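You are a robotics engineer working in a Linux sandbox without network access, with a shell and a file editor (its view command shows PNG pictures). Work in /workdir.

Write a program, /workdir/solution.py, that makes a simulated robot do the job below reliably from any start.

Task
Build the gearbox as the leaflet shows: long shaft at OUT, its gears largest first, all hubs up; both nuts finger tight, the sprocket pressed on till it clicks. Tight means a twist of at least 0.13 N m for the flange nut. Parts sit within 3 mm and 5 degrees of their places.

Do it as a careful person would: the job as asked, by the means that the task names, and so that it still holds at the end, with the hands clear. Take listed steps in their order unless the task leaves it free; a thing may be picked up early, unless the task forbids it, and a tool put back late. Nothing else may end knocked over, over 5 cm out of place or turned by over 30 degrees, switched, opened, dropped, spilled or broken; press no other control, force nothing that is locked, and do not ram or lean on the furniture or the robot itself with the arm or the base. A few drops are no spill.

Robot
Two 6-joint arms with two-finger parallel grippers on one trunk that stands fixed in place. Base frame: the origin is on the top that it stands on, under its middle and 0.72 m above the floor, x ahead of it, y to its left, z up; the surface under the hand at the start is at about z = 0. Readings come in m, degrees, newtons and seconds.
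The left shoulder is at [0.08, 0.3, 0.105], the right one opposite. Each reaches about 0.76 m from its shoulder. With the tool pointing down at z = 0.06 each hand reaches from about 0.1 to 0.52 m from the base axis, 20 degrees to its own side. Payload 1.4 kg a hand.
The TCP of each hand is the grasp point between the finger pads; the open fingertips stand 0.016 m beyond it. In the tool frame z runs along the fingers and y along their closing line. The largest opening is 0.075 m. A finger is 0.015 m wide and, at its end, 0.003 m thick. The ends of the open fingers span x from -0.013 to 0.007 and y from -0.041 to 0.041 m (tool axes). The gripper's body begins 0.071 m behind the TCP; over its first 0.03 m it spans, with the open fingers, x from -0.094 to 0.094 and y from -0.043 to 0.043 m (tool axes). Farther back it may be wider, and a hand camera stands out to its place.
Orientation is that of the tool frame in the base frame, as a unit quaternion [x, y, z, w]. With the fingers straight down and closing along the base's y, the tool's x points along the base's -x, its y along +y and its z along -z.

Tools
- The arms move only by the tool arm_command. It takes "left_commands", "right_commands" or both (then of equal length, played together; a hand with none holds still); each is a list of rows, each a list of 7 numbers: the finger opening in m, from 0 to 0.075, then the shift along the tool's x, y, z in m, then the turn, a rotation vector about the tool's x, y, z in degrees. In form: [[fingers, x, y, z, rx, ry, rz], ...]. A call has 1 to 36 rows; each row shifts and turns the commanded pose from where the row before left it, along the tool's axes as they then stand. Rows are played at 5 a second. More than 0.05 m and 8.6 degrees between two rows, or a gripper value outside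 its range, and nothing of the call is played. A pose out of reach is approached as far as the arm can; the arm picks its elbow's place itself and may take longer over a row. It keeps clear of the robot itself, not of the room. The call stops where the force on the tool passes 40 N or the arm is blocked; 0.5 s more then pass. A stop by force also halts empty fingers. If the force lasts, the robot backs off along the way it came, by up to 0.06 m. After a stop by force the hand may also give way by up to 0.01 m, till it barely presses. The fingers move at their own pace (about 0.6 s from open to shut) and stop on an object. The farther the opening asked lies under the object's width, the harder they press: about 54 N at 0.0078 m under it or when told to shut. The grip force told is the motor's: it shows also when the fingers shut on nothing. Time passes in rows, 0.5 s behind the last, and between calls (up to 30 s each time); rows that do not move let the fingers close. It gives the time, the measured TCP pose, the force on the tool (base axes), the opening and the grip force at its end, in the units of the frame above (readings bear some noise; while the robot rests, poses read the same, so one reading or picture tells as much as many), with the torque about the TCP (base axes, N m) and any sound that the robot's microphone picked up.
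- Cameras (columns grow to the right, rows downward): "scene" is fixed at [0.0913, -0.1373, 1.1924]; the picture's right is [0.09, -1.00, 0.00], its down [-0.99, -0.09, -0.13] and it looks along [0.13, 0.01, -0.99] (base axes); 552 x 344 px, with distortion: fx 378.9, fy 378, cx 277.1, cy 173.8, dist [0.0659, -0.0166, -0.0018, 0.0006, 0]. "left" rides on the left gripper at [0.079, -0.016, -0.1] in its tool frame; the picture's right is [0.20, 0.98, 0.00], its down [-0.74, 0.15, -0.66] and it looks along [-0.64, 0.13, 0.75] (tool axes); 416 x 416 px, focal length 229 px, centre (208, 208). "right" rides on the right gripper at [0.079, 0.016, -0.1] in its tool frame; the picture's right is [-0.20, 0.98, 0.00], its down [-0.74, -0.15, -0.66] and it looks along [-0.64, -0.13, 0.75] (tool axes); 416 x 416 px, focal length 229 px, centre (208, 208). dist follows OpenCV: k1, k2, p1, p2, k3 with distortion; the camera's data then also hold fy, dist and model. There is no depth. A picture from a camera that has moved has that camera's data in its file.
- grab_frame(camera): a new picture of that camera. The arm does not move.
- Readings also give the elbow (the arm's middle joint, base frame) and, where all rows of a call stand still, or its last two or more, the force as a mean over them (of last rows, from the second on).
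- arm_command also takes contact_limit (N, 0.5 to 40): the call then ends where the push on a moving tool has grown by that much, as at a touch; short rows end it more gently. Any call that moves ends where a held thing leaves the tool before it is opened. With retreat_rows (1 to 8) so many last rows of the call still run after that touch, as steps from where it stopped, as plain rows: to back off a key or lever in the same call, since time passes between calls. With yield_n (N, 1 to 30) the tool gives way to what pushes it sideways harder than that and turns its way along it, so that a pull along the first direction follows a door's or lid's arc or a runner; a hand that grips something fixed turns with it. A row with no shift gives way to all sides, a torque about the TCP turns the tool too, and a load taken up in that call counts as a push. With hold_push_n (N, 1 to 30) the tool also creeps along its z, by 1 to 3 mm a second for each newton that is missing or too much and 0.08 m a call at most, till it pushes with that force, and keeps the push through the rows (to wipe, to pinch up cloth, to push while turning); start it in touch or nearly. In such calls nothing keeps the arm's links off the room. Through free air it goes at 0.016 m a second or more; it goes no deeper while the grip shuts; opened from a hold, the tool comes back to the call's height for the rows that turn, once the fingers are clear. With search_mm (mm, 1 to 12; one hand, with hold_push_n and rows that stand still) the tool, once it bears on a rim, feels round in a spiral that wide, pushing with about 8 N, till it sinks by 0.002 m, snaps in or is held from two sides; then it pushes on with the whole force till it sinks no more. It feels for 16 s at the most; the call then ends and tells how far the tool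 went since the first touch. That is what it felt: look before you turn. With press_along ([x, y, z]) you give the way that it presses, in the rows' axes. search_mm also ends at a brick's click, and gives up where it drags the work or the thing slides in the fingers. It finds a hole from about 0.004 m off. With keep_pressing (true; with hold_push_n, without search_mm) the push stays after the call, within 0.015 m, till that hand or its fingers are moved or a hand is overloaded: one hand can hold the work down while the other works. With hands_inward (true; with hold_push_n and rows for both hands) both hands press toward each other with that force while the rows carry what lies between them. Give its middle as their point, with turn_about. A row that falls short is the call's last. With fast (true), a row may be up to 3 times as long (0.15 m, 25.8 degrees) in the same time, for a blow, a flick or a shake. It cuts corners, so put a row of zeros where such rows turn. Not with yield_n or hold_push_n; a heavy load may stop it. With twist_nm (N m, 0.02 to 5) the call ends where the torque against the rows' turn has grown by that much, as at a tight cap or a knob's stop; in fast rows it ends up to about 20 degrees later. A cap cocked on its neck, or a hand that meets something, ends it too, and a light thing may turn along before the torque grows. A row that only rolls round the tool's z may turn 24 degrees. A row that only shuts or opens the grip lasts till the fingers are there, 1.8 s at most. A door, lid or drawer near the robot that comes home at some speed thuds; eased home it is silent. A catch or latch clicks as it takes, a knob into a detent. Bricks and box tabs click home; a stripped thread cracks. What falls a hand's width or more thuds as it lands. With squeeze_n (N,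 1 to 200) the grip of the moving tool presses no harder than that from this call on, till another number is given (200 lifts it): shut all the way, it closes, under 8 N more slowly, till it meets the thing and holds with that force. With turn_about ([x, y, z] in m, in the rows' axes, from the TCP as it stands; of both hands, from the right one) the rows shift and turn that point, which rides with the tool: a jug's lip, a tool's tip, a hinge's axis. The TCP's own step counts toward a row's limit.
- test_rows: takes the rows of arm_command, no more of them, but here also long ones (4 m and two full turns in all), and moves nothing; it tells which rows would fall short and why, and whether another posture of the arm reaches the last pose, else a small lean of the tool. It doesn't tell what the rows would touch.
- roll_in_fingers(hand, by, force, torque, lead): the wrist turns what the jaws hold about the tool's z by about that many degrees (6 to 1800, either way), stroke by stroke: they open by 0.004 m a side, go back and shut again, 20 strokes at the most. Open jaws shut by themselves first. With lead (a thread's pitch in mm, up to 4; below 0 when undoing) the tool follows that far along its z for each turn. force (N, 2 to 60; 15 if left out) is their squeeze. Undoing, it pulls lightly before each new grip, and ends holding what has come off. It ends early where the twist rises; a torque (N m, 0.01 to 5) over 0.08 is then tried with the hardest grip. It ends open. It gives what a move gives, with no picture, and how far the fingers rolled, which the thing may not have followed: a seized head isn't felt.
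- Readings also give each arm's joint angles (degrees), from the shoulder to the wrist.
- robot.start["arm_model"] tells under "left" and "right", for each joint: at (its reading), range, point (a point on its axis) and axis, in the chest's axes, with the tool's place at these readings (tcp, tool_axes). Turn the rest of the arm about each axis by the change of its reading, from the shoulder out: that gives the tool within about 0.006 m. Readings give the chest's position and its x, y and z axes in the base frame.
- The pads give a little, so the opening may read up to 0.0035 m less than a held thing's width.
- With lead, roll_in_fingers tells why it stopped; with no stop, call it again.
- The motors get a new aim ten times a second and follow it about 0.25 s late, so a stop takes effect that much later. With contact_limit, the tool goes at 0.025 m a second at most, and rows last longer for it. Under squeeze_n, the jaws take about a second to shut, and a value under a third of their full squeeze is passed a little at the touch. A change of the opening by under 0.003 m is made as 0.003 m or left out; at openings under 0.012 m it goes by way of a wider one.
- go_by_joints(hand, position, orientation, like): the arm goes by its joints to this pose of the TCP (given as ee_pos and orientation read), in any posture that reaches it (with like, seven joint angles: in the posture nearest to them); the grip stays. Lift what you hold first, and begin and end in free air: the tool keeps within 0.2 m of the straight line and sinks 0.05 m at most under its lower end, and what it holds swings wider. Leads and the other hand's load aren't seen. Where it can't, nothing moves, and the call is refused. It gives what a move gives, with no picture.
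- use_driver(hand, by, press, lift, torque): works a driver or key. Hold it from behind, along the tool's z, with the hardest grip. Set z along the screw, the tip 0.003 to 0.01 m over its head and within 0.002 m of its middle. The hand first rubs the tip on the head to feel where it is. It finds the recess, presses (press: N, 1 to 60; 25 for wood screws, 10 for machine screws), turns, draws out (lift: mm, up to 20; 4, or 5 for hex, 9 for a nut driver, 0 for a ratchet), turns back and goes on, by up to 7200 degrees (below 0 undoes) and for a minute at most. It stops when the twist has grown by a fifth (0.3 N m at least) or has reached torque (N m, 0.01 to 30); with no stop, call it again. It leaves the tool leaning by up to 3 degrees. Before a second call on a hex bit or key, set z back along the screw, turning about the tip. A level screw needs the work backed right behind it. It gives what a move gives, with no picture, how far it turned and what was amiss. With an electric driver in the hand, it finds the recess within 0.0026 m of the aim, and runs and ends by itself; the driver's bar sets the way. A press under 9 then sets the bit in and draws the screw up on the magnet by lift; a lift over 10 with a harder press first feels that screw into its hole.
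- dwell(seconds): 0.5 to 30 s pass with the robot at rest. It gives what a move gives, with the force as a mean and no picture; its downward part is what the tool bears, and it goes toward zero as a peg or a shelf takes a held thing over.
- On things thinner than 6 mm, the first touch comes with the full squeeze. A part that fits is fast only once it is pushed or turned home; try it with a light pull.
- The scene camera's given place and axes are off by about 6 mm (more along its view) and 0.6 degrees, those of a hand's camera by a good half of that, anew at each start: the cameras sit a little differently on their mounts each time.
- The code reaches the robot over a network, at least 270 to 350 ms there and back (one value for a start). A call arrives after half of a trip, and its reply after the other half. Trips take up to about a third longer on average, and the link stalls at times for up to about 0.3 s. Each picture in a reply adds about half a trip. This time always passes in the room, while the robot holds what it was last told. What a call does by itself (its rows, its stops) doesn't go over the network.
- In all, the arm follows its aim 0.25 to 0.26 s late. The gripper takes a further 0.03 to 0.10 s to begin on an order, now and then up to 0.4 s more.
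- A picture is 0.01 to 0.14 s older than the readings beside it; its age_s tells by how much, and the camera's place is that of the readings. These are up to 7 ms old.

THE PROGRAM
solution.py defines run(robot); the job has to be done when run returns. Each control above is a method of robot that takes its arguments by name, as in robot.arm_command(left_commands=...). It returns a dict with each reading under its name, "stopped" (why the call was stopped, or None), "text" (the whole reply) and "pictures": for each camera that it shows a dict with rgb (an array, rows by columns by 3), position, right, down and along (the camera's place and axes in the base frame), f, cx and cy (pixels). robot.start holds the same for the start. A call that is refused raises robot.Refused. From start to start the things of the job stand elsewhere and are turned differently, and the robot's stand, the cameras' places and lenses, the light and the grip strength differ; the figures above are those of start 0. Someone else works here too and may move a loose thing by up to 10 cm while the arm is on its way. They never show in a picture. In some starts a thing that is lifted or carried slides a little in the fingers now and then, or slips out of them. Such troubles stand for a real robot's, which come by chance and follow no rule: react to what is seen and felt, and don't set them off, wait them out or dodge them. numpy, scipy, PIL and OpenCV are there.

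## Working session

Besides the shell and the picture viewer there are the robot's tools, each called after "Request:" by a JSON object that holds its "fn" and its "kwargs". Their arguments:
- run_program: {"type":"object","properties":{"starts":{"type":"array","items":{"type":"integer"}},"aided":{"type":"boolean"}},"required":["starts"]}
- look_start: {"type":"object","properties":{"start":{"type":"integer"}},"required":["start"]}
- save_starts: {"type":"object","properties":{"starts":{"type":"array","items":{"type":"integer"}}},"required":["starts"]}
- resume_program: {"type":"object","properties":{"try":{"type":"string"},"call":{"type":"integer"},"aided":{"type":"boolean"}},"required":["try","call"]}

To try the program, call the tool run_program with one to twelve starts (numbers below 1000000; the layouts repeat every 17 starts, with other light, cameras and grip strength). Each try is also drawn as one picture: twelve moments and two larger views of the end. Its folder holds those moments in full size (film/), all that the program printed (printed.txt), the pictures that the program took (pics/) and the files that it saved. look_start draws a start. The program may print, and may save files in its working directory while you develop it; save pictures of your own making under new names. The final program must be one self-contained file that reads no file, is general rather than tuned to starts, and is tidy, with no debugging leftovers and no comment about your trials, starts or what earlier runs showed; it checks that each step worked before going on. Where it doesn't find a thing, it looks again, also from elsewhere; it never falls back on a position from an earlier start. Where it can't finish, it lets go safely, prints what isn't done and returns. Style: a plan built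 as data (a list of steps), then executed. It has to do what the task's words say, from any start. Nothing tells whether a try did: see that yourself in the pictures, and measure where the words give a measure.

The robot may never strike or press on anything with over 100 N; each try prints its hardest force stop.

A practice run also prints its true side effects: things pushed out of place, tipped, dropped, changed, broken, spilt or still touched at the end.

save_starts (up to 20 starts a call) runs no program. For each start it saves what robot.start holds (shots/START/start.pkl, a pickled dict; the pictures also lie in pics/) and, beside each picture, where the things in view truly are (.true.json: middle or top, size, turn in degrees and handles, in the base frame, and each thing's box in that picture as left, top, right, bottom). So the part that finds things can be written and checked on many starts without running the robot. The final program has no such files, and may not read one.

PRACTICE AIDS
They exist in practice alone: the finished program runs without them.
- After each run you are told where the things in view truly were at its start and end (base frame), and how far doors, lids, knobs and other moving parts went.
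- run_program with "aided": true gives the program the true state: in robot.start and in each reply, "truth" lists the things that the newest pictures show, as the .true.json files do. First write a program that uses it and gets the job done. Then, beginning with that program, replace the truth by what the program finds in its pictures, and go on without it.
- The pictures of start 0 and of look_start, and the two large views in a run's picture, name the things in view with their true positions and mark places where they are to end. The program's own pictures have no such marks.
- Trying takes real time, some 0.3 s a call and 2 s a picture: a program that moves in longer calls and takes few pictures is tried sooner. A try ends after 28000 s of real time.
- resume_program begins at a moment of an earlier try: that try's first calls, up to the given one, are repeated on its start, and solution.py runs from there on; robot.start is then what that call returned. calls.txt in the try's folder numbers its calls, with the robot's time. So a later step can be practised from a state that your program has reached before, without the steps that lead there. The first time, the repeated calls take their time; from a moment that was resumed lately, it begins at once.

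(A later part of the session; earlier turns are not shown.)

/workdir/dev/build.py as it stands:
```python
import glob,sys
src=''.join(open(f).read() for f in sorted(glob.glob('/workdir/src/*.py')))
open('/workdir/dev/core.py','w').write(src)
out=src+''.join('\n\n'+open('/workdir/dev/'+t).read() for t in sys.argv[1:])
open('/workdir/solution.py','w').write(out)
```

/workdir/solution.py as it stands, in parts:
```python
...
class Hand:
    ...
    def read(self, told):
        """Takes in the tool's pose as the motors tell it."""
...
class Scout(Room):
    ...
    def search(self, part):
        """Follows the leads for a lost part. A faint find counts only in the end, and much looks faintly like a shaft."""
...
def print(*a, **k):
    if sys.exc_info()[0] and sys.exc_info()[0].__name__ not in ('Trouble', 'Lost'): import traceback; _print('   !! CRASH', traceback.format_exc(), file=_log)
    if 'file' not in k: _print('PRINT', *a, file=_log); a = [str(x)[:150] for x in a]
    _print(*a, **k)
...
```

```bash
cd /workdir; python dev/build.py; wc solution.py; cp solution.py dev/solution_after043.py; cat src/a_geometry.py src/b_shapes.py
```

```text
  2685  16870 136696 solution.py
"""Builds the gearbox of the leaflet with a two-armed robot.

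The arms' readings are degrees off, so every picture of a hand camera is matched
against outline models of the fingers, the housing and the parts. One Kalman
filter learns from these matches where the things are and how each arm errs, and
all moves are planned in the true frame that results. The job itself is the
list PLAN at the end of the file.
"""
import copy
import itertools
from dataclasses import dataclass, replace
from typing import Callable

import cv2
import numpy as np
from scipy.spatial.transform import Rotation

MM = 1e-3
DEG = np.pi / 180
SIDES = ("left", "right")
X, Y, Z = np.eye(3)
DOWN = np.diag([-1.0, 1.0, -1.0])


class Trouble(Exception):
    """A step did not work as it should."""


class Lost(Exception):
    """Trying again is of no use."""


SETBACKS = (Trouble, ValueError, LookupError, cv2.error)


# ------------------------------------------------------------------ geometry

def turn(vector):
    """Rotation matrix of a rotation vector."""
    return cv2.Rodrigues(np.asarray(vector, float))[0]


def turn_vector(matrix):
    return Rotation.from_matrix(matrix).as_rotvec()


def frame(axes=np.eye(3), origin=(0, 0, 0)):
    pose = np.eye(4)
    pose[:3, :3], pose[:3, 3] = axes, origin
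    return pose


def inverse(pose):
    return frame(pose[:3, :3].T, -pose[:3, :3].T @ pose[:3, 3])


def carry(pose, points):
    return np.asarray(points) @ pose[:3, :3].T + pose[:3, 3]


def shifted(pose, shift):
    return frame(pose[:3, :3], pose[:3, 3] + shift)


def twisted(pose, twist):
    """The pose turned about its own origin and shifted, both in its parent's axes."""
    return frame(turn(twist[:3]) @ pose[:3, :3], pose[:3, 3] + twist[3:])


def twist_between(first, second):
    return np.r_[turn_vector(second[:3, :3] @ first[:3, :3].T), second[:3, 3] - first[:3, 3]]


def between(first, second, count):
    """Evenly spaced poses after the first, up to the second."""
    twist = twist_between(first, second)
    return [twisted(first, twist * step / count) for step in range(1, count + 1)]


def upright(position, yaw=0.0):
    return frame(turn(yaw * Z), position)


def tool_axes(yaw, tilt):
    """Fingers down, then tilted about their level closing line toward the heading yaw."""
    return turn(yaw * Z) @ turn(-tilt * Y) @ DOWN


def heading(vector):
    return np.arctan2(vector[1], vector[0])


def level(yaw):
    return np.array([np.cos(yaw), np.sin(yaw), 0.0])


def wrap(angle, period=2 * np.pi):
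    return (angle + period / 2) % period - period / 2


def length(vectors):
    return np.linalg.norm(vectors, axis=-1)


def lean_of(pose):
    return np.arccos(np.clip(pose[2, 2], -1, 1))


def lever(offset):
    """Takes a twist about one point to the twist about the point that far from it."""
    matrix = np.eye(6)
    matrix[3:, :3] = np.cross(np.eye(3), offset).T
    return matrix


def both_parts(axes):
    return np.kron(np.eye(2), axes)


class Linkage:
    """Kinematics of one arm; its joints are swing, shoulder, elbow, pitch, lean and roll."""

    MOVING = [0, 1, 3, 4, 5, 6]
    AXES = np.array([Z, Y, Y, Y, X, Z])
    SQUARE = np.array([0, 0, 90, 90, 90, 0]) * DEG
    MARGINS = np.array([0, 0, 0, 0.3, 3, 3.5]) * DEG
    MASSES = np.array([1.4, 1.0, 0.4, 0.4, 0.9])
    STIFFNESS = np.array([80, 80, 68, 17, 17, 17])

    def __init__(self, start, side):
        model = start["arm_model"][side]
        points, axes, at, ranges = (np.array(model[key], float)[self.MOVING] for key in ("point", "axis", "at", "range"))
        moved, spots, self.signs = frame(origin=start["chest position"]), [], np.ones(6)
        for joint in range(6):
            spots.append(carry(moved, points[joint]))
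            self.signs[joint] = np.sign(moved[:3, :3] @ axes[joint] @ self.AXES[joint])
            spin = turn(axes[joint] / length(axes[joint]) * (self.SQUARE[joint] - at[joint] * DEG))
            moved = moved @ frame(spin, points[joint] - spin @ points[joint])
        base, shoulder, elbow, pitch, lean, roll = spots
        wrist = np.array([roll[0], base[1], lean[2]])
        self.base = np.array([base[0], base[1], shoulder[2]])
        chain = [self.base, shoulder, elbow, pitch, wrist, wrist, carry(moved, model["tcp"])]
        self.links = np.diff(chain, axis=0) * [1, 0, 1]
        self.limits = np.sort((ranges * DEG - self.SQUARE[:, None]) * self.signs[:, None]) + np.outer(self.MARGINS, [1, -1])
        self.straight = -np.arctan2(self.links[2, 0], self.links[2, 2])

    def from_reading(self, degrees):
        return (np.array(degrees)[self.MOVING] * DEG - self.SQUARE) * self.signs

    def forward(self, joints):
        """The tool's pose, the joints' places followed by the TCP, and the joints' axes."""
        axes, spots, hinges = np.eye(3), [self.base], []
        for angle, axis, link in zip(joints, self.AXES, self.links):
            hinges.append(axes @ axis)
            axes = axes @ turn(angle * axis)
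            spots.append(spots[-1] + axes @ link)
        return frame(axes @ DOWN, spots[-1]), np.array(spots), np.array(hinges)

    def solve(self, pose):
        """The joints for a pose, with the arm stretched toward it if it is too far."""
        axes = pose[:3, :3] @ DOWN
        wrist = pose[:3, 3] - axes @ self.links[5] - self.base
        swing = heading(wrist)
        rest = turn(-swing * Z) @ axes
        slope = np.arctan2(rest[0, 2], rest[2, 2])
        out, _, up = np.array([length(wrist[:2]), 0, wrist[2]]) - self.links[0] - turn(slope * Y) @ self.links[3]
        upper, fore, span = length(self.links[1]), length(self.links[2]), np.hypot(out, up)
        bend = np.arccos(np.clip((span ** 2 - upper ** 2 - fore ** 2) / (2 * upper * fore), -1, 1))
        shoulder = np.arctan2(out, up) - np.arctan2(fore * np.sin(bend), upper + fore * np.cos(bend))
        elbow = bend + self.straight
        return np.array([swing, shoulder, elbow, slope - shoulder - elbow,
                         -np.arcsin(np.clip(rest[1, 2], -1, 1)), np.arctan2(rest[1, 0], rest[1, 1])])

    def slack(self, joints):
        """The least angle left to a joint's end or to the stretched arm."""
        ends = np.minimum(joints - self.limits[:, 0], self.limits[:, 1] - joints)
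        return min(ends.min(), (joints[2] - self.straight - 8 * DEG) / 3)

    def pushing(self, pose, force):
        """Where to aim the soft joints so that the tool stays at a pose and pushes with that force."""
        joints = self.solve(pose)
        _, spots, hinges = self.forward(joints)
        return self.forward(joints + np.cross(hinges, spots[6] - spots[:6]) @ force / self.STIFFNESS)[0]

    def loads(self, spots, hinges):
        """The torque of the arm's own weight about each joint."""
        middles = np.array([(spots[1] + spots[2]) / 2, (spots[2] + spots[3]) / 2, spots[3], spots[4],
                            spots[5] - hinges[5] * 0.075 + 0.15 * (spots[6] - spots[5] + hinges[5] * 0.166)])
        arms = np.cross(middles[None] - spots[:6, None], -9.81 * Z * self.MASSES[:, None])
        borne = np.arange(1, 6)[None] >= np.arange(6)[:, None]
        return np.einsum("jmk,jm,jk->j", arms, borne, hinges)


# -------------------------------------------------------------------- shapes
# Shapes are given in mm, with the origin in the middle of the thing's foot. An edge
# point is a row: place, tangent, outward normal, and the contrast. That is inside minus
# outside in brightness, red over green and blue over yellow; then a bright line; then
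# a step in brightness of either sign.

LIGHT, RED, BLUE, RIDGE, STEP = np.eye(5)
DARK, STEEL, BRASS, BRONZE = -LIGHT, 1.5 * BLUE, -0.7 * BLUE, 0.3 * RED - 0.5 * BLUE
METAL = STEEL + STEP / 2
TINTS = {"red": 0.6 * RED, "yellow": 0.2 * LIGHT - 0.5 * BLUE, "blue": 0.6 * BLUE - 0.2 * RED, "green": -0.7 * RED}
HUES = {"red": (0.96, -0.39), "yellow": (0.1, -1.05), "blue": (-0.46, 0.96), "green": (-0.7, 0.0),
        "steel": (-0.04, 0.16), "brass": (0.13, -0.6), "wood": (0.2, -0.25)}

SEAT_Y, SEAT_TOP, SEAT_FLOOR = 25, 24.8, 16.5
POST_Y, POST_TOP, STUD_TOP = 88, 110, 137.5
BEARING_TALL, GEAR_TALL, TEETH_TALL, HUB = 11, 19, 11, 13.1
SHAFT_PIN, COLLAR_TOP, SHAFT_RADIUS = 14, 16.5, 7.5
BRIDGE_TALL, NUT_TALL, FLANGE_TALL, NUT_FLAT = 12, 12, 2, 7.5
SPROCKET_TALL, SPROCKET_DISC, SPROCKET_HUB, SPROCKET_TEETH = 15, 4.5, 13.4, 13
RACK_Y, RACK_FOOT, RACK_TOP, RACK_HALF = 28, 6, 19, (20, 50)
LEAFLET_HALF, LEAFLET_TALL, LEAFLET_LEAN = 210, 265, 27 * DEG
BENCH_FRONT, BENCH_BACK, BENCH_HALF = -450, 390, 630


def edge_rows(places, tangents, normals, contrast):
    places = np.asarray(places, float) * MM
    return np.hstack([np.broadcast_to(part, (len(places), np.shape(part)[-1]))
                      for part in (places, tangents, normals, contrast)])


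def circle(middle, radius, contrast, eye=None, facing=(-1, 1)):
    """A level circle; with an eye, only the arc whose normal faces it within these cosines."""
    angles = np.linspace(0, 2 * np.pi, int(np.clip(2.6 * radius, 16, 48)), endpoint=False)
    normals = np.c_[np.cos(angles), np.sin(angles), 0 * angles]
    if eye is not None:
        sight = eye - middle - radius * normals
        cosine = (normals * sight).sum(1) / length(sight)
        normals = normals[(cosine >= facing[0]) & (cosine <= facing[1])]
    return edge_rows(middle + radius * normals, np.cross(Z, normals), normals, contrast)


def line(first, second, outward, contrast, spacing=3.0):
    span = np.subtract(second, first)
    count = max(1, round(length(span) / spacing))
    return edge_rows(first + np.outer((np.arange(count) + 0.5) / count, span), span / length(span), outward, contrast)


def flanks(foot, top, radii, contrast, eye):
    """The two side lines of an upright cone."""
    sight = (eye - foot) * [1, 1, 0]
    radius = radii[0] + (radii[1] - radii[0]) * (eye[2] - foot[2]) / (top - foot[2])
    spread = np.arccos(np.clip(radius / length(sight), -1, 1))
    normals = [level(heading(sight) + sign * spread) for sign in (1, -1)]
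    return np.vstack([line(foot + radii[0] * normal, foot + (top - foot[2]) * Z + radii[1] * normal, normal, contrast)
                      for normal in normals])


def drum(foot, top, radius, contrast, eye):
    """The outline of a cylinder about the z axis."""
    rows = [flanks(foot * Z, top, (radius, radius), contrast, eye)] * int(length(eye[:2]) > radius)
    for height, end in ((foot, -1), (top, 1)):
        rows.append(circle(height * Z, radius, contrast, eye, (-1, 0) if end * (eye[2] - height) > 0 else (0, 1)))
        rows[-1][:, 8] = end
    return np.vstack(rows)


def prism(corners, foot, top, contrast, eye, spacing=3.0):
    """The outline of an upright prism whose corners run anticlockwise."""
    rows = []
    for first, second in zip(corners, np.roll(corners, -1, 0)):
        normal = np.cross(second - first, Z) / length(second - first)
        height = foot if normal @ (eye - first) > 0 else top
        if height is not None:
            rows.append(line(first + height * Z, second + height * Z, normal, contrast, spacing))
    return np.vstack(rows) if rows else np.zeros((0, 14))


RIM = [np.array([59, 0, 29.2])] + [59 * level(angle) + [0, 45, 29.2] for angle in np.linspace(0, np.pi / 2, 5)]


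def housing_edges(eye):
    rows = []
    for sign in (1, -1):
        seat, post = sign * SEAT_Y * Y, sign * POST_Y * Y
        rows += [circle(seat + SEAT_TOP * Z, 23.3, LIGHT), circle(seat + SEAT_TOP * Z, 17.8, DARK, eye, (-1, 0.05)),
                 circle(seat + SEAT_FLOOR * Z, 11.7, DARK, eye, (-1, 0.2)),
                 flanks(post + 40 * Z, POST_TOP, (14.6, 11.8), DARK, eye),
                 circle(post + POST_TOP * Z, 11.8, STEEL, eye, (-1, 0)),
                 circle(post + STUD_TOP * Z, 4.2, STEEL, eye, (-1, 0.05))]
        for end in (1, -1):
            corners = [corner * [end, sign, 1] for corner in RIM]
            rows += [line(first, second, [end, sign, 0], RIDGE) for first, second in zip(corners, corners[1:])]
            rows.append(line(seat + [28 * end, 0, 18], seat + [48 * end, 0, 18], Y, RIDGE))
            if end * eye[0] > 40:
                rows.append(circle(np.array([63.7 * end, 78.2 * sign, 16.2]), 5, DARK, eye, (-1, 0.05)))
    return np.vstack(rows)


def rack_edges(eye):
    corners = np.array([[1, -1, 0], [1, 1, 0], [-1, 1, 0], [-1, -1, 0]]) * [*RACK_HALF, 0]
    return prism(corners, 0, RACK_TOP, 2 * BRONZE, eye)


def bearing_edges(eye):
    top = BEARING_TALL * Z
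    return np.vstack([circle(top, 14.45, DARK), circle(top, 11.05, LIGHT), circle(top, 17.2, STEEL, eye, (-1, 0))])


def shaft_edges(tall):
    def edges(eye):
        return np.vstack([circle(COLLAR_TOP * Z, 12.2, STEEL + LIGHT / 2), circle((tall - 1.5) * Z, 7.1, METAL)])
    return edges


def gear_edges(colour):
    def edges(eye):
        return np.vstack([drum(TEETH_TALL, GEAR_TALL, HUB, TINTS[colour], eye), circle(GEAR_TALL * Z, 8.85, -TINTS[colour])])
    return edges


def bridge_edges(eye):
    rows = []
    for sign in (1, -1):
        bush, hole = sign * SEAT_Y * Y + BRIDGE_TALL * Z, sign * POST_Y * Y + BRIDGE_TALL * Z
        rows += [circle(bush, 11.1, BRONZE), circle(hole, 5.3, DARK),
                 line([19 * sign, -80, BRIDGE_TALL], [19 * sign, 80, BRIDGE_TALL], sign * X, STEEL + 0.3 * LIGHT, 5)]
    return np.vstack(rows)


def nut_edges(eye):
    top, normals = NUT_TALL * Z, np.array([level(angle) for angle in np.arange(6) * 60 * DEG])
    corners = (normals + np.roll(normals, 1, 0)) * NUT_FLAT / 1.49
    facing = normals @ eye > NUT_FLAT
    rows = [circle(0.5 * Z, 10.1, BRASS, eye, (0, 1)), circle(1.5 * Z, 10.2, BRASS, eye, (-0.3, 0)), circle(top, 4.8, STEP)]
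    for side in range(6):
        rows.append(line(corners[side] + top, corners[side - 5] + top, normals[side], STEP if facing[side] else BRASS, 1.5))
        if facing[side] and facing[side - 1]:
            rows.append(line(corners[side] + 3 * Z, corners[side] + 0.95 * top, np.cross(Z, corners[side]), STEP, 1.5))
    return np.vstack(rows)


def sprocket_edges(eye):
    rows = [circle(SPROCKET_TALL * Z, 7.4, DARK), circle(SPROCKET_TALL * Z, SPROCKET_HUB, RIDGE, eye, (0.3, 1))]
    for notch in np.arange(SPROCKET_TEETH) * 2 * np.pi / SPROCKET_TEETH:
        tooth = notch + np.pi / SPROCKET_TEETH
        normals = np.array([level(angle) for angle in np.r_[tooth + np.array([-2.5, 2.5]) * DEG, notch + np.linspace(-60, 60, 5) * DEG]])
        places = np.vstack([27.3 * normals[:2], 26.1 * level(notch) - 3.8 * normals[2:]])
        places[:, 2] = np.where(((eye - places) * normals).sum(1) > 0, 0.7, SPROCKET_DISC)
        rows.append(edge_rows(places, np.cross(Z, normals), normals, DARK))
    return np.vstack(rows)


def fallen_edges(drums, rings=()):
    """The edges of a round part from any side. Drums are (foot, top, radius, contrast); rings lie on
    an end face and are (height, the way it faces, radius, contrast)."""
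    def edges(eye):
        return np.vstack([drum(*each, eye) for each in drums] + [circle(height * Z, radius, contrast) for height, end, radius, contrast in rings
                                                                 if end * (eye[2] - height) > 0.3 * length(eye)])
    return edges


FINGER_Z = np.array([13.6, 12, 4, -4, -12, -24, -36, -46, -71])
FINGER_INNER = np.array([-0.2, -0.1, 0.3, 0.7, 1.1, 1.7, 2.3, 2.8, 4.0])
FINGER_OUTER = np.array([2.6, 3.0, 4.4, 5.9, 7.1, 11.9, 16.9, 21.0, 30.0])
FINGER_BACK = np.array([5.0, -3.6, -12.9, -20.7, -27.5, -37.9, -48.2, -56.2, -90.0])
FINGER_FRONT = 7.0


def finger_lines(width, sign):
    """A finger's front outer, front inner and back inner edge in the tool's frame."""
    front, inner, outer = 0 * FINGER_Z + FINGER_FRONT, width / 2 + FINGER_INNER, width / 2 + FINGER_OUTER
    return np.c_[front, sign * outer, FINGER_Z], np.c_[front, sign * inner, FINGER_Z], np.c_[FINGER_BACK, sign * inner, FINGER_Z]


def finger_edges(width):
    def edges(eye):
        rows = []
        for sign in (1, -1):
            outer, front, back = finger_lines(width, sign)
            rows.append(line(outer[0], front[0], X + Z, DARK, 1.0))
            for corners, normal in ((outer[:-1], sign * Y), (back[1:-2], -sign * Y)):
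                rows += [line(first, second, normal, DARK) for first, second in zip(corners, corners[1:])]
        return np.vstack(rows)
    return edges


def ring(height, radius, contrast, gap, y=0.0):
    """Marks round a level circle. Marks are edge points whose normal is as long as the edge is blunt."""
    normals = np.array([level(angle) for angle in np.arange(16) * np.pi / 8])
    return edge_rows([0, y, height] + radius * normals, np.cross(Z, normals), normals * gap * MM, contrast)


def stripe(first, second, outward, contrast, gap, spacing):
    return line(np.array(first), np.array(second), np.array(outward) * gap * MM, contrast, spacing)


def housing_marks():
    rows = []
    for sign in (1, -1):
        rows += [ring(SEAT_TOP, 20.5, 2 * RIDGE, 7, sign * SEAT_Y)]
        for end in (1, -1):
            corners = [corner * [end, sign, 1] for corner in RIM]
            for first, second in zip(corners, corners[1:]):
                outward = np.cross(second - first, Z) / length(second - first) * end * sign
                rows += [stripe(first, second, outward, RIDGE, 5, 15), stripe(first, second, outward, DARK, 14, 15)]
    return np.vstack(rows)


def leaflet_marks():
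    foot, rise = LEAFLET_HALF * Y, LEAFLET_TALL * (Z + np.tan(LEAFLET_LEAN) * X)
    return np.vstack([stripe(first, second, outward, LIGHT + STEEL / 2, 5, spacing) for first, second, outward, spacing in
                      ((-foot, foot, -X, 15), (foot, foot + rise, Y, 25), (-foot, rise - foot, -Y, 25))])


def bridge_marks():
    rows = [ring(BRIDGE_TALL, 11.1, BRONZE, 2, sign * SEAT_Y) for sign in (1, -1)]
    return np.vstack(rows + [stripe([x, -85, BRIDGE_TALL], [x, 85, BRIDGE_TALL], np.sign(x) * X, STEEL, 3, 9) for x in (19, -19)])


@dataclass(frozen=True)
class Shape:
    """How a kind of thing looks and what room it takes.

    solids are upright cylinders (x, y, radius, foot, top); period is the turn that leaves it the same;
    paint is a circle (height, radius) and the hue there, against that of the bench; fallen gives its edges when it is not upright.
    """
    edges: Callable
    solids: tuple = ()
    period: float = 0.0
    marks: np.ndarray = None
    paint: tuple = ()
    teeth: int = 0
    fallen: Callable = None

    @property
    def rims(self):
        """Points on its surface."""
        return MM * np.array([[x + radius * np.cos(angle), y + radius * np.sin(angle), z] for x, y, radius, foot, top in self.solids
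                              for z in np.linspace(foot, top, 2 + int((top - foot) / 15))
                              for angle in np.linspace(0, 2 * np.pi, int(4 + radius / 1.5), endpoint=False)])

    @property
    def lying(self):
        return replace(self, edges=self.fallen or self.edges)

    def rows(self, eye):
        """The edge points that show from an eye in its own frame."""
        rows = self.edges(eye / MM)
        return rows[~hidden_by(rows[:, :3], eye, np.reshape(self.solids, (-1, 5)) * MM)]

    def middle(self, pose):
        return carry(pose, self.tall / 2 * Z)

    @property
    def tall(self):
        return max(solid[4] for solid in self.solids) * MM

    @property
    def centre(self):
        """The height of its centre of gravity."""
        _, _, radii, feet, tops = np.transpose(self.solids) * MM
        return np.average((feet + tops) / 2, weights=radii ** 2 * (tops - feet))

    @property
    def rests(self):
        """The leans at which a round part lies still on level ground."""
        _, _, radii, feet, tops = np.transpose(self.solids) * MM
        leans = np.arange(-1, 182) * DEG
        heights = (np.outer(abs(np.sin(leans)), np.tile(radii, 2)) + np.outer(np.cos(leans), self.centre - np.r_[feet, tops])).max(1)
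        return leans[1:-1][(heights[1:-1] < heights[:-2]) & (heights[1:-1] <= heights[2:])]

    @property
    def slender(self):
        return self.tall > 0.05


def shaft_shape(tall):
    """Its marks and paint are those of a shaft that stands in the rack."""
    return Shape(shaft_edges(tall), ((0, 0, SHAFT_RADIUS, 0, tall - 1.5), (0, 0, 12, SHAFT_PIN, COLLAR_TOP)), 0.0,
                 ring(RACK_FOOT + COLLAR_TOP, 12, STEEL - RED, 2.5), (RACK_TOP, 17, HUES["wood"]),
                 fallen=fallen_edges([(0, tall, SHAFT_RADIUS, METAL), (SHAFT_PIN, COLLAR_TOP, 12.2, METAL)]))


def gear_shape(colour, teeth):
    marks = [ring(GEAR_TALL, HUB, TINTS[colour], 2), ring(GEAR_TALL, 8.85, -TINTS[colour], 2), ring(8, 1.25 * teeth + 1, STEEL + DARK / 2, 4)]
    return Shape(gear_edges(colour), ((0, 0, 1.25 * (teeth + 2), 0, TEETH_TALL), (0, 0, HUB, TEETH_TALL, GEAR_TALL)), 0.0,
                 np.vstack(marks), (GEAR_TALL - 1.5, 11, HUES[colour]), teeth,
                 fallen_edges([(0, TEETH_TALL, 1.25 * teeth + 1, METAL + DARK / 2), (TEETH_TALL, GEAR_TALL, HUB, TINTS[colour])],
                              [(GEAR_TALL, 1, 8.85, -TINTS[colour]), (0, -1, 7.7, STEP)]))


TEETH = {"small red gear": 14, "large red gear": 26, "small yellow gear": 16, "large yellow gear": 24,
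         "small blue gear": 17, "large blue gear": 23, "small green gear": 15, "large green gear": 25}
POSTS = tuple(solid for y in (POST_Y, -POST_Y)
              for solid in ((0, y, 14.5, 0, 60), (0, y, 12.5, 60, POST_TOP), (0, y, 5, POST_TOP, STUD_TOP)))
WALL, FINE_WALL = (tuple((x * end, y * sign, 4, 0, 28.5) for first, second in zip(RIM, RIM[1:]) for end in (1, -1) for sign in (1, -1)
                         for x, y in line(first, second, X, RIDGE, spacing)[:, :2] / MM) for spacing in (8, 3))
FLOOR = tuple((0, y, 56, 0, 11.5) for y in (-45, 0, 45)) + tuple((x, y, 11, 0, 14) for x in (-64, 64) for y in (-78, 78))
SEATS_AND_RIBS = tuple((x, y, *((23, 0, SEAT_TOP) if x == 0 else (2.5, 0, 18))) for y in (SEAT_Y, -SEAT_Y)
                       for x in (0, *range(27, 55, 3), *range(-27, -55, -3)))
FINE_SOLIDS = np.array(FINE_WALL + SEATS_AND_RIBS) * MM
BEARING_MARKS = np.vstack([ring(BEARING_TALL, 12.75, -RIDGE, 3), ring(8, 18, STEEL, 3)])
NUT_MARKS = np.vstack([ring(5, 9.5, 0.7 * BRASS, 3), ring(NUT_TALL, 5, DARK, 2)])
SPROCKET_MARKS = np.vstack([ring(3, 25, DARK / 2, 4), ring(3, 25, STEEL, 4), ring(SPROCKET_TALL, 7.4, DARK, 2)])
FALLEN_BEARING = fallen_edges([(0, BEARING_TALL, 17.3, METAL)], [(height, end, radius, contrast) for height, end in ((0, -1), (BEARING_TALL, 1))
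                                                                 for radius, contrast in ((14.45, DARK), (11.05, LIGHT))])
FALLEN_NUT = fallen_edges([(0, FLANGE_TALL, 10.5, BRASS), (FLANGE_TALL, NUT_TALL, 8.1, BRASS)], [(0, -1, 5, STEP), (NUT_TALL, 1, 5, STEP)])
FALLEN_SPROCKET = fallen_edges([(0.5, SPROCKET_DISC, 25.5, METAL + DARK / 2), (SPROCKET_DISC, SPROCKET_TALL, SPROCKET_HUB, METAL)],
                               [(0, -1, 7.4, STEP), (SPROCKET_TALL, 1, 7.4, DARK)])
SHAPES = {
    "housing": Shape(housing_edges, POSTS + WALL + FLOOR, np.pi, housing_marks()),
    "leaflet": Shape(None, (), 2 * np.pi, leaflet_marks()),
    "rack": Shape(rack_edges, tuple((0, y, 20, 0, RACK_TOP) for y in range(-36, 37, 18)), np.pi),
    "bearing": Shape(bearing_edges, ((0, 0, 17.5, 0, BEARING_TALL),), 0.0, BEARING_MARKS, (BEARING_TALL, 9.3, HUES["steel"]), fallen=FALLEN_BEARING),
    "long shaft": shaft_shape(128),
    "short shaft": shaft_shape(106),
    "bridge": Shape(bridge_edges, tuple((0, y, 19, 0, BRIDGE_TALL) for y in range(-85, 86, 17)), np.pi,
                    bridge_marks(), (BRIDGE_TALL, 8, HUES["steel"])),
    "nut": Shape(nut_edges, ((0, 0, 10.5, 0, FLANGE_TALL), (0, 0, NUT_FLAT, FLANGE_TALL, NUT_TALL)), 60 * DEG,
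                 NUT_MARKS, (6, 7, HUES["brass"]), fallen=FALLEN_NUT),
    "sprocket": Shape(sprocket_edges, ((0, 0, 27, 0.5, SPROCKET_DISC), (0, 0, SPROCKET_HUB, SPROCKET_DISC, SPROCKET_TALL)),
                      2 * np.pi / SPROCKET_TEETH, SPROCKET_MARKS, (SPROCKET_TALL, 11, HUES["steel"]), fallen=FALLEN_SPROCKET),
    **{name: gear_shape(name.split()[1], teeth) for name, teeth in TEETH.items()},
}
```

```bash
cd /workdir; cat src/c_vision.py
```

```text
# -------------------------------------------------------------------- vision

LAYER = 6 * MM
STRONG = 0.12
GLINT_TRUST = 0.03  # a bright line on a rounded edge wanders with the light


def sample(image, pixels):
    """Bilinear values of an image at an array of pixels with two leading axes."""
    return cv2.remap(image, (pixels - 0.5).astype(np.float32), None, cv2.INTER_LINEAR, borderMode=cv2.BORDER_REPLICATE)


def response(step, ridge, contrasts):
    """How well steps and ridges across edges answer the contrasts expected there."""
    return (step * contrasts[..., :3]).sum(-1) + ridge[..., 0] * contrasts[..., 3] + abs(step[..., 0]) * contrasts[..., 4]


def peaks_of(scores, apart, count):
    """The indices of the highest local maxima."""
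    scores = np.float32(scores)
    peaks = np.argwhere((scores >= cv2.dilate(scores, np.ones((apart, apart), np.uint8))) & (scores != 0))
    return [tuple(peak) for peak in peaks[np.argsort(-scores[tuple(peaks.T)])[:count]]]


def hidden_by(points, eye, solids, shrink=0.8 * MM):
    """Which points lie behind one of the upright cylinders, seen from the eye."""
    if not len(solids):
        return np.zeros(len(points), bool)
    sight = (eye - points)[:, None]
    rise = np.where(abs(sight[..., 2]) < 1e-6, 1e-6, sight[..., 2])
    ends = np.sort([(solids[:, 3] + shrink - points[:, 2:]) / rise, (solids[:, 4] - shrink - points[:, 2:]) / rise], axis=0)
    first, last = np.maximum(ends[0], 0), np.minimum(ends[1], 1)
    offset = solids[None, :, :2] - points[:, None, :2]
    nearest = np.clip((offset * sight[..., :2]).sum(-1) / ((sight[..., :2] ** 2).sum(-1) + 1e-12), first, np.maximum(first, last))
    return ((last > first) & (length(nearest[..., None] * sight[..., :2] - offset) < solids[:, 2] - shrink)).any(1)


class View:
    """A picture in logarithmic brightness and opponent colours, with the camera's pose."""

    def __init__(self, picture):
        axes = np.array([picture["right"], picture["down"], picture["along"]]).T
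        self.told = frame(Rotation.from_matrix(axes).as_matrix(), picture["position"])
        self.pose = self.told
        self.focal, self.centre = picture["f"], np.array([picture["cx"], picture["cy"]])
        red, green, blue = cv2.split(np.log(cv2.GaussianBlur(np.float32(picture["rgb"]), (0, 0), 0.7) + 12))
        self.image = cv2.merge([(red + green + blue) / 3, red - green, blue - (red + green) / 2])
        self.free = np.ones(red.shape, np.float32)

    @property
    def eye(self):
        return self.pose[:3, 3]

    @property
    def aim(self):
        """About the middle of the bench that a hand's camera shows."""
        return self.eye + self.pose[:3, 2] * 0.6 * self.eye[2]

    def project(self, points):
        local = (points - self.eye) @ self.pose[:3, :3]
        flat = np.where(local[..., 2:] > 0.01, local[..., :2] / np.maximum(local[..., 2:], 0.01), 9.0)
        return flat * self.focal + self.centre

    def inside(self, pixels, border=3):
        return ((pixels > border) & (pixels < np.array(self.free.shape[::-1]) - border)).all(-1)

    def shows(self, pixels):
        columns, rows = np.moveaxis(np.clip(pixels, 0, np.array(self.free.shape[::-1]) - 1).astype(int), -1, 0)
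        return self.inside(pixels) & (self.free[rows, columns] > 0.5)

    def colours(self, points):
        """The picture at those of the points that it shows."""
        pixels = self.project(points)
        return sample(self.image, pixels[None])[0][self.shows(pixels)]

    def paint_match(self, shape, pose):
        """From 0 to 1, how well a thing of that shape there would have the right hue."""
        height, radius, hue = shape.paint
        painted = circle(height * Z, radius, LIGHT)[:, :3]
        if shape.teeth:
            painted = painted[~hidden_by(painted, carry(inverse(pose), self.eye), np.array(shape.solids[:1]) * MM, -MM)]
        if len(painted) < 6:
            return 0.0
        own, bench = self.colours(carry(pose, painted)), self.colours(pose[:3, 3] * [1, 1, 0] + circle(0 * Z, 50, LIGHT)[:, :3])
        if len(own) < 6 or len(bench) < 10:
            return 0.0
        miss = np.median(own, 0)[1:] - np.median(bench, 0)[1:] - hue
        return np.exp(-(length(miss) / (0.2 + 0.35 * length(hue))) ** 4)

    def teeth_match(self, shape, pose):
        """From 0 to 1, how clearly the picture shows a gear's number of teeth on its pitch circle."""
        angles = np.arange(4 * shape.teeth) * np.pi / 2 / shape.teeth
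        height = TEETH_TALL - 1.5 if carry(inverse(pose), self.eye)[2] > 0 else 1.5
        circuit = np.c_[np.cos(angles), np.sin(angles), 0 * angles] * (1.25 * shape.teeth + 0.5) + height * Z
        pixels = self.project(carry(pose, circuit * MM))
        beats = sample(self.image, pixels[None])[0, :, 0].reshape(-1, 4) @ [1, 1j, -1, -1j] * self.shows(pixels).reshape(-1, 4).all(1)
        return np.clip(abs(sum(np.roll(beats, step) for step in range(4))).mean() / 0.4 - 0.4, 0, 1)

    def collar_match(self, pose):
        """From 0 to 1, how clearly the picture shows a shaft's collar standing out on both sides."""
        aside = np.cross(pose[:3, 2], self.eye - pose[:3, 3])
        spine = carry(pose, np.outer((SHAFT_PIN + COLLAR_TOP) / 2 + np.arange(-9, 10), MM * Z))
        pixels = self.project(spine + np.outer([-10.2 * MM, 10.2 * MM], aside / length(aside))[:, None])
        strips = sample(self.image, pixels) * [1, 2, 2]
        before, here, after = strips[:, :-10], strips[:, 5:-5], strips[:, 10:]
        bumps = (length(here - (before + after) / 2) - length(before - after) / 2) * self.shows(pixels).all(1)[:, None]
        return np.clip(bumps / 0.3, 0, 1).mean(0).max()

    def posed(self, pose):
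        view = copy.copy(self)
        view.pose = pose
        return view

    def coarser(self, shape, pose):
        """The view with pixels no finer than suits the rough outline of a fallen thing."""
        pixel = min(np.ptp(shape.rims, axis=0).max() / 28, 1.3 * MM)
        scale, view = min(length(shape.middle(pose) - self.eye) / self.focal / pixel, 1), copy.copy(self)
        view.image, view.free = (cv2.resize(image, None, fx=scale, fy=scale, interpolation=cv2.INTER_AREA) for image in (self.image, self.free))
        view.focal, view.centre = self.focal * scale, self.centre * scale
        return view

    def hide_gripper(self, tool, width):
        """Blanks out the fingers and the gripper's body."""
        covered = np.zeros(self.free.shape, np.uint8)
        body = np.array(list(itertools.product((16, -60), (-70, 70), (-69, -80))))
        pieces = [body]
        for sign in (1, -1):
            corners = np.array(finger_lines(width / MM, sign))
            pieces += [corners[:, step:step + 2].reshape(-1, 3) for step in range(len(FINGER_Z) - 1)]
        for piece in pieces:
            cv2.fillConvexPoly(covered, cv2.convexHull(np.int32(self.project(carry(tool, piece * MM)))), 1)
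        self.free = np.float32(cv2.dilate(np.maximum.accumulate(covered * (np.arange(len(covered)) > 340)[:, None], 0).astype(np.uint8)
                                          | covered, np.ones((5, 5), np.uint8)) == 0)


@dataclass
class Match:
    """An outline laid on a picture: the twist that fits, its information, and how much of it was found."""
    twist: np.ndarray
    information: np.ndarray
    target: np.ndarray
    share: float
    count: int
    score: float


class Outline:
    """The edge points of a thing that a view should show, and the search for them."""

    def __init__(self, view, shape, pose, solids, masked=True):
        self.view, self.shape, self.pose, self.solids, self.masked = view, shape, pose, solids, masked

    def lay(self, twist):
        """Pixels, normals in the picture, their derivative by the twist, and contrasts."""
        view, pose = self.view, twisted(self.pose, twist)
        rows = self.shape.rows(carry(inverse(pose), view.eye))
        points = carry(pose, rows[:, :3])
        pixels = view.project(points)
        seen = (view.shows(pixels) if self.masked else view.inside(pixels)) & ~hidden_by(points, view.eye, self.solids, -0.7 * MM)
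        rows, points, pixels = rows[seen], points[seen], pixels[seen]
        by_shift = np.stack([view.project(points + 1e-5 * axis) - pixels for axis in (X, Y, Z)], -1) / 1e-5
        along, outward = (np.einsum("nij,nj->ni", by_shift, rows[:, part] @ pose[:3, :3].T) for part in (slice(3, 6), slice(6, 9)))
        normals = along[:, ::-1] * [1, -1] / (length(along)[:, None] + 1e-9)
        normals *= np.sign((normals * outward).sum(1))[:, None]
        derivative = np.concatenate([np.cross((points - pose[:3, 3])[:, None], by_shift), by_shift], -1)
        return pixels, normals, derivative, rows[:, 9:]

    def leeway(self, derivative, spread):
        """The covariance of the outline's slide in the picture, and the likeliest twist for a slide."""
        mean = derivative.sum(0) / max(len(derivative), 1)
        scatter = mean @ spread @ mean.T
        return scatter + np.eye(2), spread @ mean.T @ np.linalg.inv(scatter + 0.01 * np.eye(2))

    def coarse(self, twist, spread, tries):
        """The best few twists from sliding the outline over the picture."""
        pixels, normals, derivative, contrasts = self.lay(twist)
        if len(pixels) < 8:
            return []
        scatter, gain = self.leeway(derivative, spread)
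        if np.trace(scatter) < 4.5:
            return [twist]
        reach = np.minimum(3.5 * np.sqrt(np.diag(scatter)), 60)
        slides = np.stack(np.meshgrid(*(np.arange(-half, half + 1, 1.5) for half in reach)), -1)
        pick = slice(None, None, 1 + len(pixels) // 160)
        spots, normals, contrasts = slides.reshape(-1, 1, 2) + pixels[pick], normals[pick], contrasts[pick]
        inner, middle, outer = (sample(self.view.image, spots + step * normals) for step in (-2, 0, 2))
        answer = response(inner - outer, middle - (inner + outer) / 2, contrasts)
        found = (np.tanh(answer / (2 * STRONG)) * self.view.inside(spots)).mean(1).reshape(slides.shape[:2])
        found = found - 0.01 * np.einsum("abi,ij,abj->ab", slides, np.linalg.inv(scatter), slides)
        return [twist + gain @ slides[peak] for peak in peaks_of(found, 5, tries)]

    def measure(self, pixels, normals, contrasts, reach):
        """How far along its normal each point's edge lies, and how clear that edge is."""
        steps = np.arange(-reach - 2, reach + 2.1, 0.5)
        spots = pixels[:, None] + steps[:, None] * normals[:, None]
        tangents = normals[:, None, ::-1] * [1, -1]
        profile = sum(sample(self.view.image, spots + step * tangents) for step in (-0.8, 0, 0.8)) / 3
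        answer = response(profile[:, 3:-5] - profile[:, 5:-3], profile[:, 4:-4] - (profile[:, :-8] + profile[:, 8:]) / 2, contrasts[:, None])
        steps = steps[4:-4]
        before, here, after = answer[:, :-2], answer[:, 1:-1], answer[:, 2:]
        merit = np.where((here >= before) & (here >= after), here, 0) * np.exp(-0.5 * (steps[1:-1] / reach) ** 2)
        best = (np.arange(len(pixels)), merit.argmax(1))
        offsets = steps[1:-1][best[1]] + 0.25 * (before - after)[best] / np.minimum((before - 2 * here + after)[best], -1e-6)
        clear = np.where(merit[best] > 0.2 * STRONG, np.minimum(here[best] / STRONG, 1), 0)
        return np.where(clear > 0, offsets, 0), clear

    def refine(self, twist, spread, reaches):
        for reach in reaches:
            pixels, normals, derivative, contrasts = self.lay(twist)
            if len(pixels) < 8:
                return None
            offsets, clear = self.measure(pixels, normals, contrasts, reach)
            slope = np.einsum("ni,nij->nj", normals, derivative)
            wanted, misses, glint = offsets + slope @ twist, offsets, contrasts[:, 3] > 0
            trust = np.where(glint & (reach < 3), GLINT_TRUST, 1)
            for scale in (reach, reach / 2, reach / 4):
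                weights = trust * clear / (1 + (misses / scale) ** 2) / 0.6 ** 2
                information, target = slope.T @ (weights[:, None] * slope), slope.T @ (weights * wanted)
                pull = np.linalg.solve(np.eye(6) + information @ spread, target)
                twist = spread @ pull
                misses = wanted - slope @ twist
        found = (np.minimum(2 * clear, 1) * np.exp(-0.5 * (misses / np.where(glint, 1.2, 0.7)) ** 2)).sum()
        return Match(twist, information, target, found / len(pixels), len(pixels), found / (len(pixels) + 10) - 0.004 * pull @ twist)

    def match(self, spread, tries=3):
        """The best fit, given the covariance of the thing's twist against the camera."""
        axis, period = self.pose[:3, 2], self.shape.period
        doubt = np.sqrt(max(axis @ spread[:3, :3] @ axis, 0))
        step = 4 * DEG if period >= np.pi else period / 5
        yaws = np.arange(-2, 3) * step if period and doubt > 0.6 * step else [0.0]
        starts = [twist for yaw in yaws for twist in self.coarse(np.r_[yaw * axis, 0, 0, 0], spread, tries if len(yaws) == 1 else 1)]
        best = self.best_of(starts, spread, (4, 3, 2.5, 2, 1.5, 1.5))
        if best and 14 <= best.count < 120 and best.share < 0.85:
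            scatter, gain = self.leeway(self.lay(best.twist)[2], spread)
            nudges = [2.5 * level(angle)[:2] for angle in np.arange(6) * 60 * DEG]
            starts = [best.twist + gain @ nudge for nudge in nudges if nudge @ np.linalg.solve(scatter - 0.99 * np.eye(2), nudge) < 16]
            best = self.best_of(starts, spread, (2, 1.5, 1.5, 1.5), best)
        return best

    def best_of(self, starts, spread, reaches, *known):
        matches = [*known, *(self.refine(twist, spread, reaches) for twist in starts)]
        return max((match for match in matches if match), key=lambda match: match.score, default=None)


class Overhead:
    """A view laid out on level planes, on which the marks of a shape vote for its place."""

    def __init__(self, view, middle, half, cell):
        self.view, self.cell, self.planes, self.answers = view, cell, {}, {}
        steps = np.arange(-half, half, cell)
        self.grid = np.stack(np.meshgrid(middle[0] + steps, middle[1] + steps, [0.0]), -1)[:, :, 0]

    def slid(self, plane, shift):
        """At each cell, the plane's value that far from it."""
        matrix = np.c_[np.eye(2), -shift[:2] / self.cell]
        return cv2.warpAffine(plane, matrix, plane.shape[1::-1], borderMode=cv2.BORDER_REPLICATE)

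    def answer(self, height, step, gap, *contrast):
        """How well each cell answers one kind of mark; step is its direction in sixteenths of a turn."""
        if height not in self.planes:
            pixels = self.view.project(self.grid + height * Z)
            self.planes[height] = sample(self.view.image, pixels), np.float32(self.view.shows(pixels))
        plane, shown = self.planes[height]
        inner, outer = (self.slid(plane, sign * gap * level(step * np.pi / 8)) for sign in (-1, 1))
        return shown * np.tanh(response(inner - outer, plane - (inner + outer) / 2, np.float32(contrast)) / (2 * STRONG))

    def overlap(self, place):
        """The cells that lie that far from others, and those others."""
        size, steps = len(self.grid), (round(place[1] / self.cell), round(place[0] / self.cell))
        return (tuple(slice(max(sign * step, 0), max(size + min(sign * step, 0), 0)) for step in steps) for sign in (1, -1))

    def votes(self, marks, pose):
        places, normals = carry(pose, marks[:, :3]), marks[:, 6:9] @ pose[:3, :3].T
        kinds = np.c_[places[:, 2].round(3), np.round(heading(normals.T) / (np.pi / 8)) % 16, length(normals).round(4), marks[:, 9:]]
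        total = np.zeros(self.grid.shape[:2], np.float32)
        for place, kind in zip(places.tolist(), map(tuple, kinds.tolist())):
            if kind not in self.answers:
                self.answers[kind] = self.answer(*kind)
            source, sink = self.overlap(place)
            total[sink] += self.answers[kind][source]
        return total / len(marks)

    def marks_of(self, shape, pose):
        """Marks on level planes for what this view would show of a fallen shape in the grid's middle."""
        sight = self.view.eye - self.grid.mean((0, 1))
        rows = shape.rows(carry(inverse(pose), sight))
        rows = rows[np.linspace(0, len(rows) - 1, min(len(rows), 50)).astype(int)]
        places, tangents, outward = carry(pose, rows[:, :3]), rows[:, 3:6] @ pose[:3, :3].T, rows[:, 6:9] @ pose[:3, :3].T
        normals = np.cross(tangents, sight)
        normals *= np.sign((normals * outward).sum(1))[:, None] * [1, 1, 0]
        places += np.outer(np.round(places[:, 2] / LAYER) * LAYER - places[:, 2], sight / sight[2])
        return np.c_[places, tangents, 2.5 * MM * normals / (length(normals)[:, None] + 1e-9), rows[:, 9:]]

    def resting(self, tops, points):
        """How high a thing with these points must be lifted over each cell to clear the tops."""
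        lift = np.full(tops.shape, -points[:, 2].min(), np.float32)
        for point in points.tolist():
            source, sink = self.overlap(point)
            lift[sink] = np.maximum(lift[sink], tops[source] - point[2])
        return lift


def candidates(overheads, shape, count, yaws=None):
    """The best places for an upright shape on overheads that share a grid, as scores with poses."""
    grid = overheads[0].grid
    if yaws is None:
        yaws = np.arange(0, shape.period, 3 * DEG) if shape.period >= np.pi else [0.0]
    best, turned = np.zeros((2, len(grid), len(grid)), np.float32)
    for yaw in yaws:
        votes = np.mean([overhead.votes(shape.marks, upright(0, yaw)) for overhead in overheads], 0)
        best, turned = np.maximum(votes, best), np.where(votes > best, yaw, turned)
    return [(float(best[peak]), upright(grid[peak], turned[peak])) for peak in peaks_of(best, 9, count)]


def attitudes(shape):
    """Poses of a round part about its middle, with its axis in all directions that it could fall into."""
    pitches, step = (np.r_[0, 12:133:10], 4) if shape.slender else (np.arange(0, 181, 15), 15)
    for pitch in pitches * DEG:
        for yaw in np.linspace(0, 2 * np.pi, int(360 / step * np.sin(pitch)) + 1, endpoint=False):
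            axes = turn(yaw * Z) @ turn(pitch * Y)
            yield frame(axes, -axes[:, 2] * shape.tall / 2)


def fallen_candidates(overheads, shape, tops, supports, count, each):
    """The best poses for a part that lies any way up, so many at each place, given the least and the most height under each cell."""
    first, rims, found, chosen = overheads[0], shape.rims[::2], [], []
    for attitude in attitudes(shape):
        points = carry(attitude, rims)
        lowest = -points[:, 2].min()
        low, high = (first.resting(heights, points) - lowest for heights in (tops, supports))
        marks = [overhead.marks_of(shape, shifted(attitude, lowest * Z)) for overhead in overheads]
        for rise in np.arange(0, high.max() + LAYER / 2, LAYER):
            votes = sum(overhead.votes(own, upright(rise * Z)) for overhead, own in zip(overheads, marks)) / len(overheads)
            votes *= (rise > low - 4 * MM) & (rise < high + 4 * MM)
            found += [(votes[peak], shifted(attitude, first.grid[peak] + (lowest + rise) * Z)) for peak in peaks_of(votes * (votes > 0.3), 15, 3)]
    for vote, pose in sorted(found, key=lambda entry: -entry[0])[:3000]:
        alike = [other for _, other in chosen if length(shape.middle(other) - shape.middle(pose)) < 0.02]
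        if len(chosen) < count and len(alike) < each and all(other[:3, 2] @ pose[:3, 2] < 0.9 for other in alike):
            chosen.append((vote, pose))
    return chosen


def fit_fallen(views, shape, pose, solids):
    """Refines a fallen part's pose on several views; gives how much they look like it, and the pose."""
    lean = 3 if shape.slender else 8
    spread, noise = np.diag(sigmas_of(lean, lean, 2.5, 2) ** 2), np.diag(sigmas_of(0.5, 0.5, 1.5, 1.5) ** 2)
    for narrowing in (1, 4):
        matches = [Outline(view, shape, pose, solids).match(spread / narrowing + noise, 1) for view in views]
        information, target = np.linalg.inv(spread / narrowing), np.zeros(6)
        for match in filter(None, matches):
            damping = np.linalg.inv(np.eye(6) + match.information @ noise)
            information, target = information + damping @ match.information, target + damping @ match.target
        pose = grounded(shape, twisted(pose, np.linalg.solve(information, target)))
    return sum(match.score for match in filter(None, matches)) / len(views) * fallen_paint(views, shape, pose), pose


def fallen_paint(views, shape, pose):
    """From 0 to 1, how clearly the views show a gear's hub or teeth, a nut's brass, or a lying shaft's collar."""
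    if shape.teeth:
        return max(max(view.paint_match(shape, pose), view.teeth_match(shape, pose)) for view in views)
    if shape.slender and lean_of(pose) > 30 * DEG:
        return min(0.45 + 1.5 * np.mean([view.collar_match(pose) for view in views]), 1)
    return max(view.paint_match(shape, pose) for view in views) if shape.fallen is FALLEN_NUT else 1.0


def bedded(shape, pose, ground):
    """The pose in which a round part rests on level ground at that height, if this one is near to it; else None."""
    lean = min(shape.rests, key=lambda lean: abs(lean - lean_of(pose)))
    rest = frame(turn(heading(pose[:3, 2]) * Z) @ turn(lean * Y))
    rest = shifted(rest, (shape.middle(pose) - shape.middle(rest)) * [1, 1, 0] + (ground - carry(rest, shape.rims)[:, 2].min()) * Z)
    near = abs(lean - lean_of(pose)) < (7 if shape.slender else 19) * DEG and length(shape.middle(rest) - shape.middle(pose)) < 6.5 * MM
    return rest if near else None


def grounded(shape, pose):
    """The pose, raised if the thing would lie under the bench's top."""
    return shifted(pose, max(-carry(pose, shape.rims)[:, 2].min(), 0) * Z)
```

```bash
cd /workdir; cat > dev/unused.py <<'EOF'
import ast,re,collections
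s=open('/workdir/solution.py').read(); t=ast.parse(s)
words=collections.Counter(re.findall(r'[A-Za-z_]\w*',s))
names=set()
for n in ast.walk(t):
    if isinstance(n,(ast.FunctionDef,ast.ClassDef)): names.add(n.name)
    elif isinstance(n,ast.Name) and isinstance(n.ctx,ast.Store): names.add(n.id)
    elif isinstance(n,ast.Attribute) and isinstance(n.ctx,ast.Store): names.add(n.attr)
print('once:',[n for n in names if words[n]<2])
for f in ast.walk(t):
    if isinstance(f,ast.FunctionDef):
        loads={n.id for n in ast.walk(f) if isinstance(n,ast.Name) and isinstance(n.ctx,ast.Load)}
        st={n.id for n in ast.walk(f) if isinstance(n,ast.Name) and isinstance(n.ctx,ast.Store)}|{a.arg for a in f.args.args}
        u=[x for x in st-loads if x not in('_','self')]
        if u: print(f.name,u)
print([l for l in s.split('\n') if re.search(r'open\(|pickle|truth|import |print\(',l)])
print('longest',max(map(len,s.split('\n'))))
EOF
python dev/unused.py
```

```text
once: ['__str__', 'doubt_against']
bridge_edges ['eye']
edges ['eye']
edges ['eye']
['import copy', 'import itertools', 'from dataclasses import dataclass, replace', 'from typing import Callable', 'import cv2', 'import numpy as np', 'from scipy.spatial.transform import Rotation', '                print(f"{step}: {trouble}")', '                print(trouble)', '        print(trouble)', '    print("Not done: " + ", ".join(map(str, left)) if left else "The gearbox is built.")']
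longest 153
```

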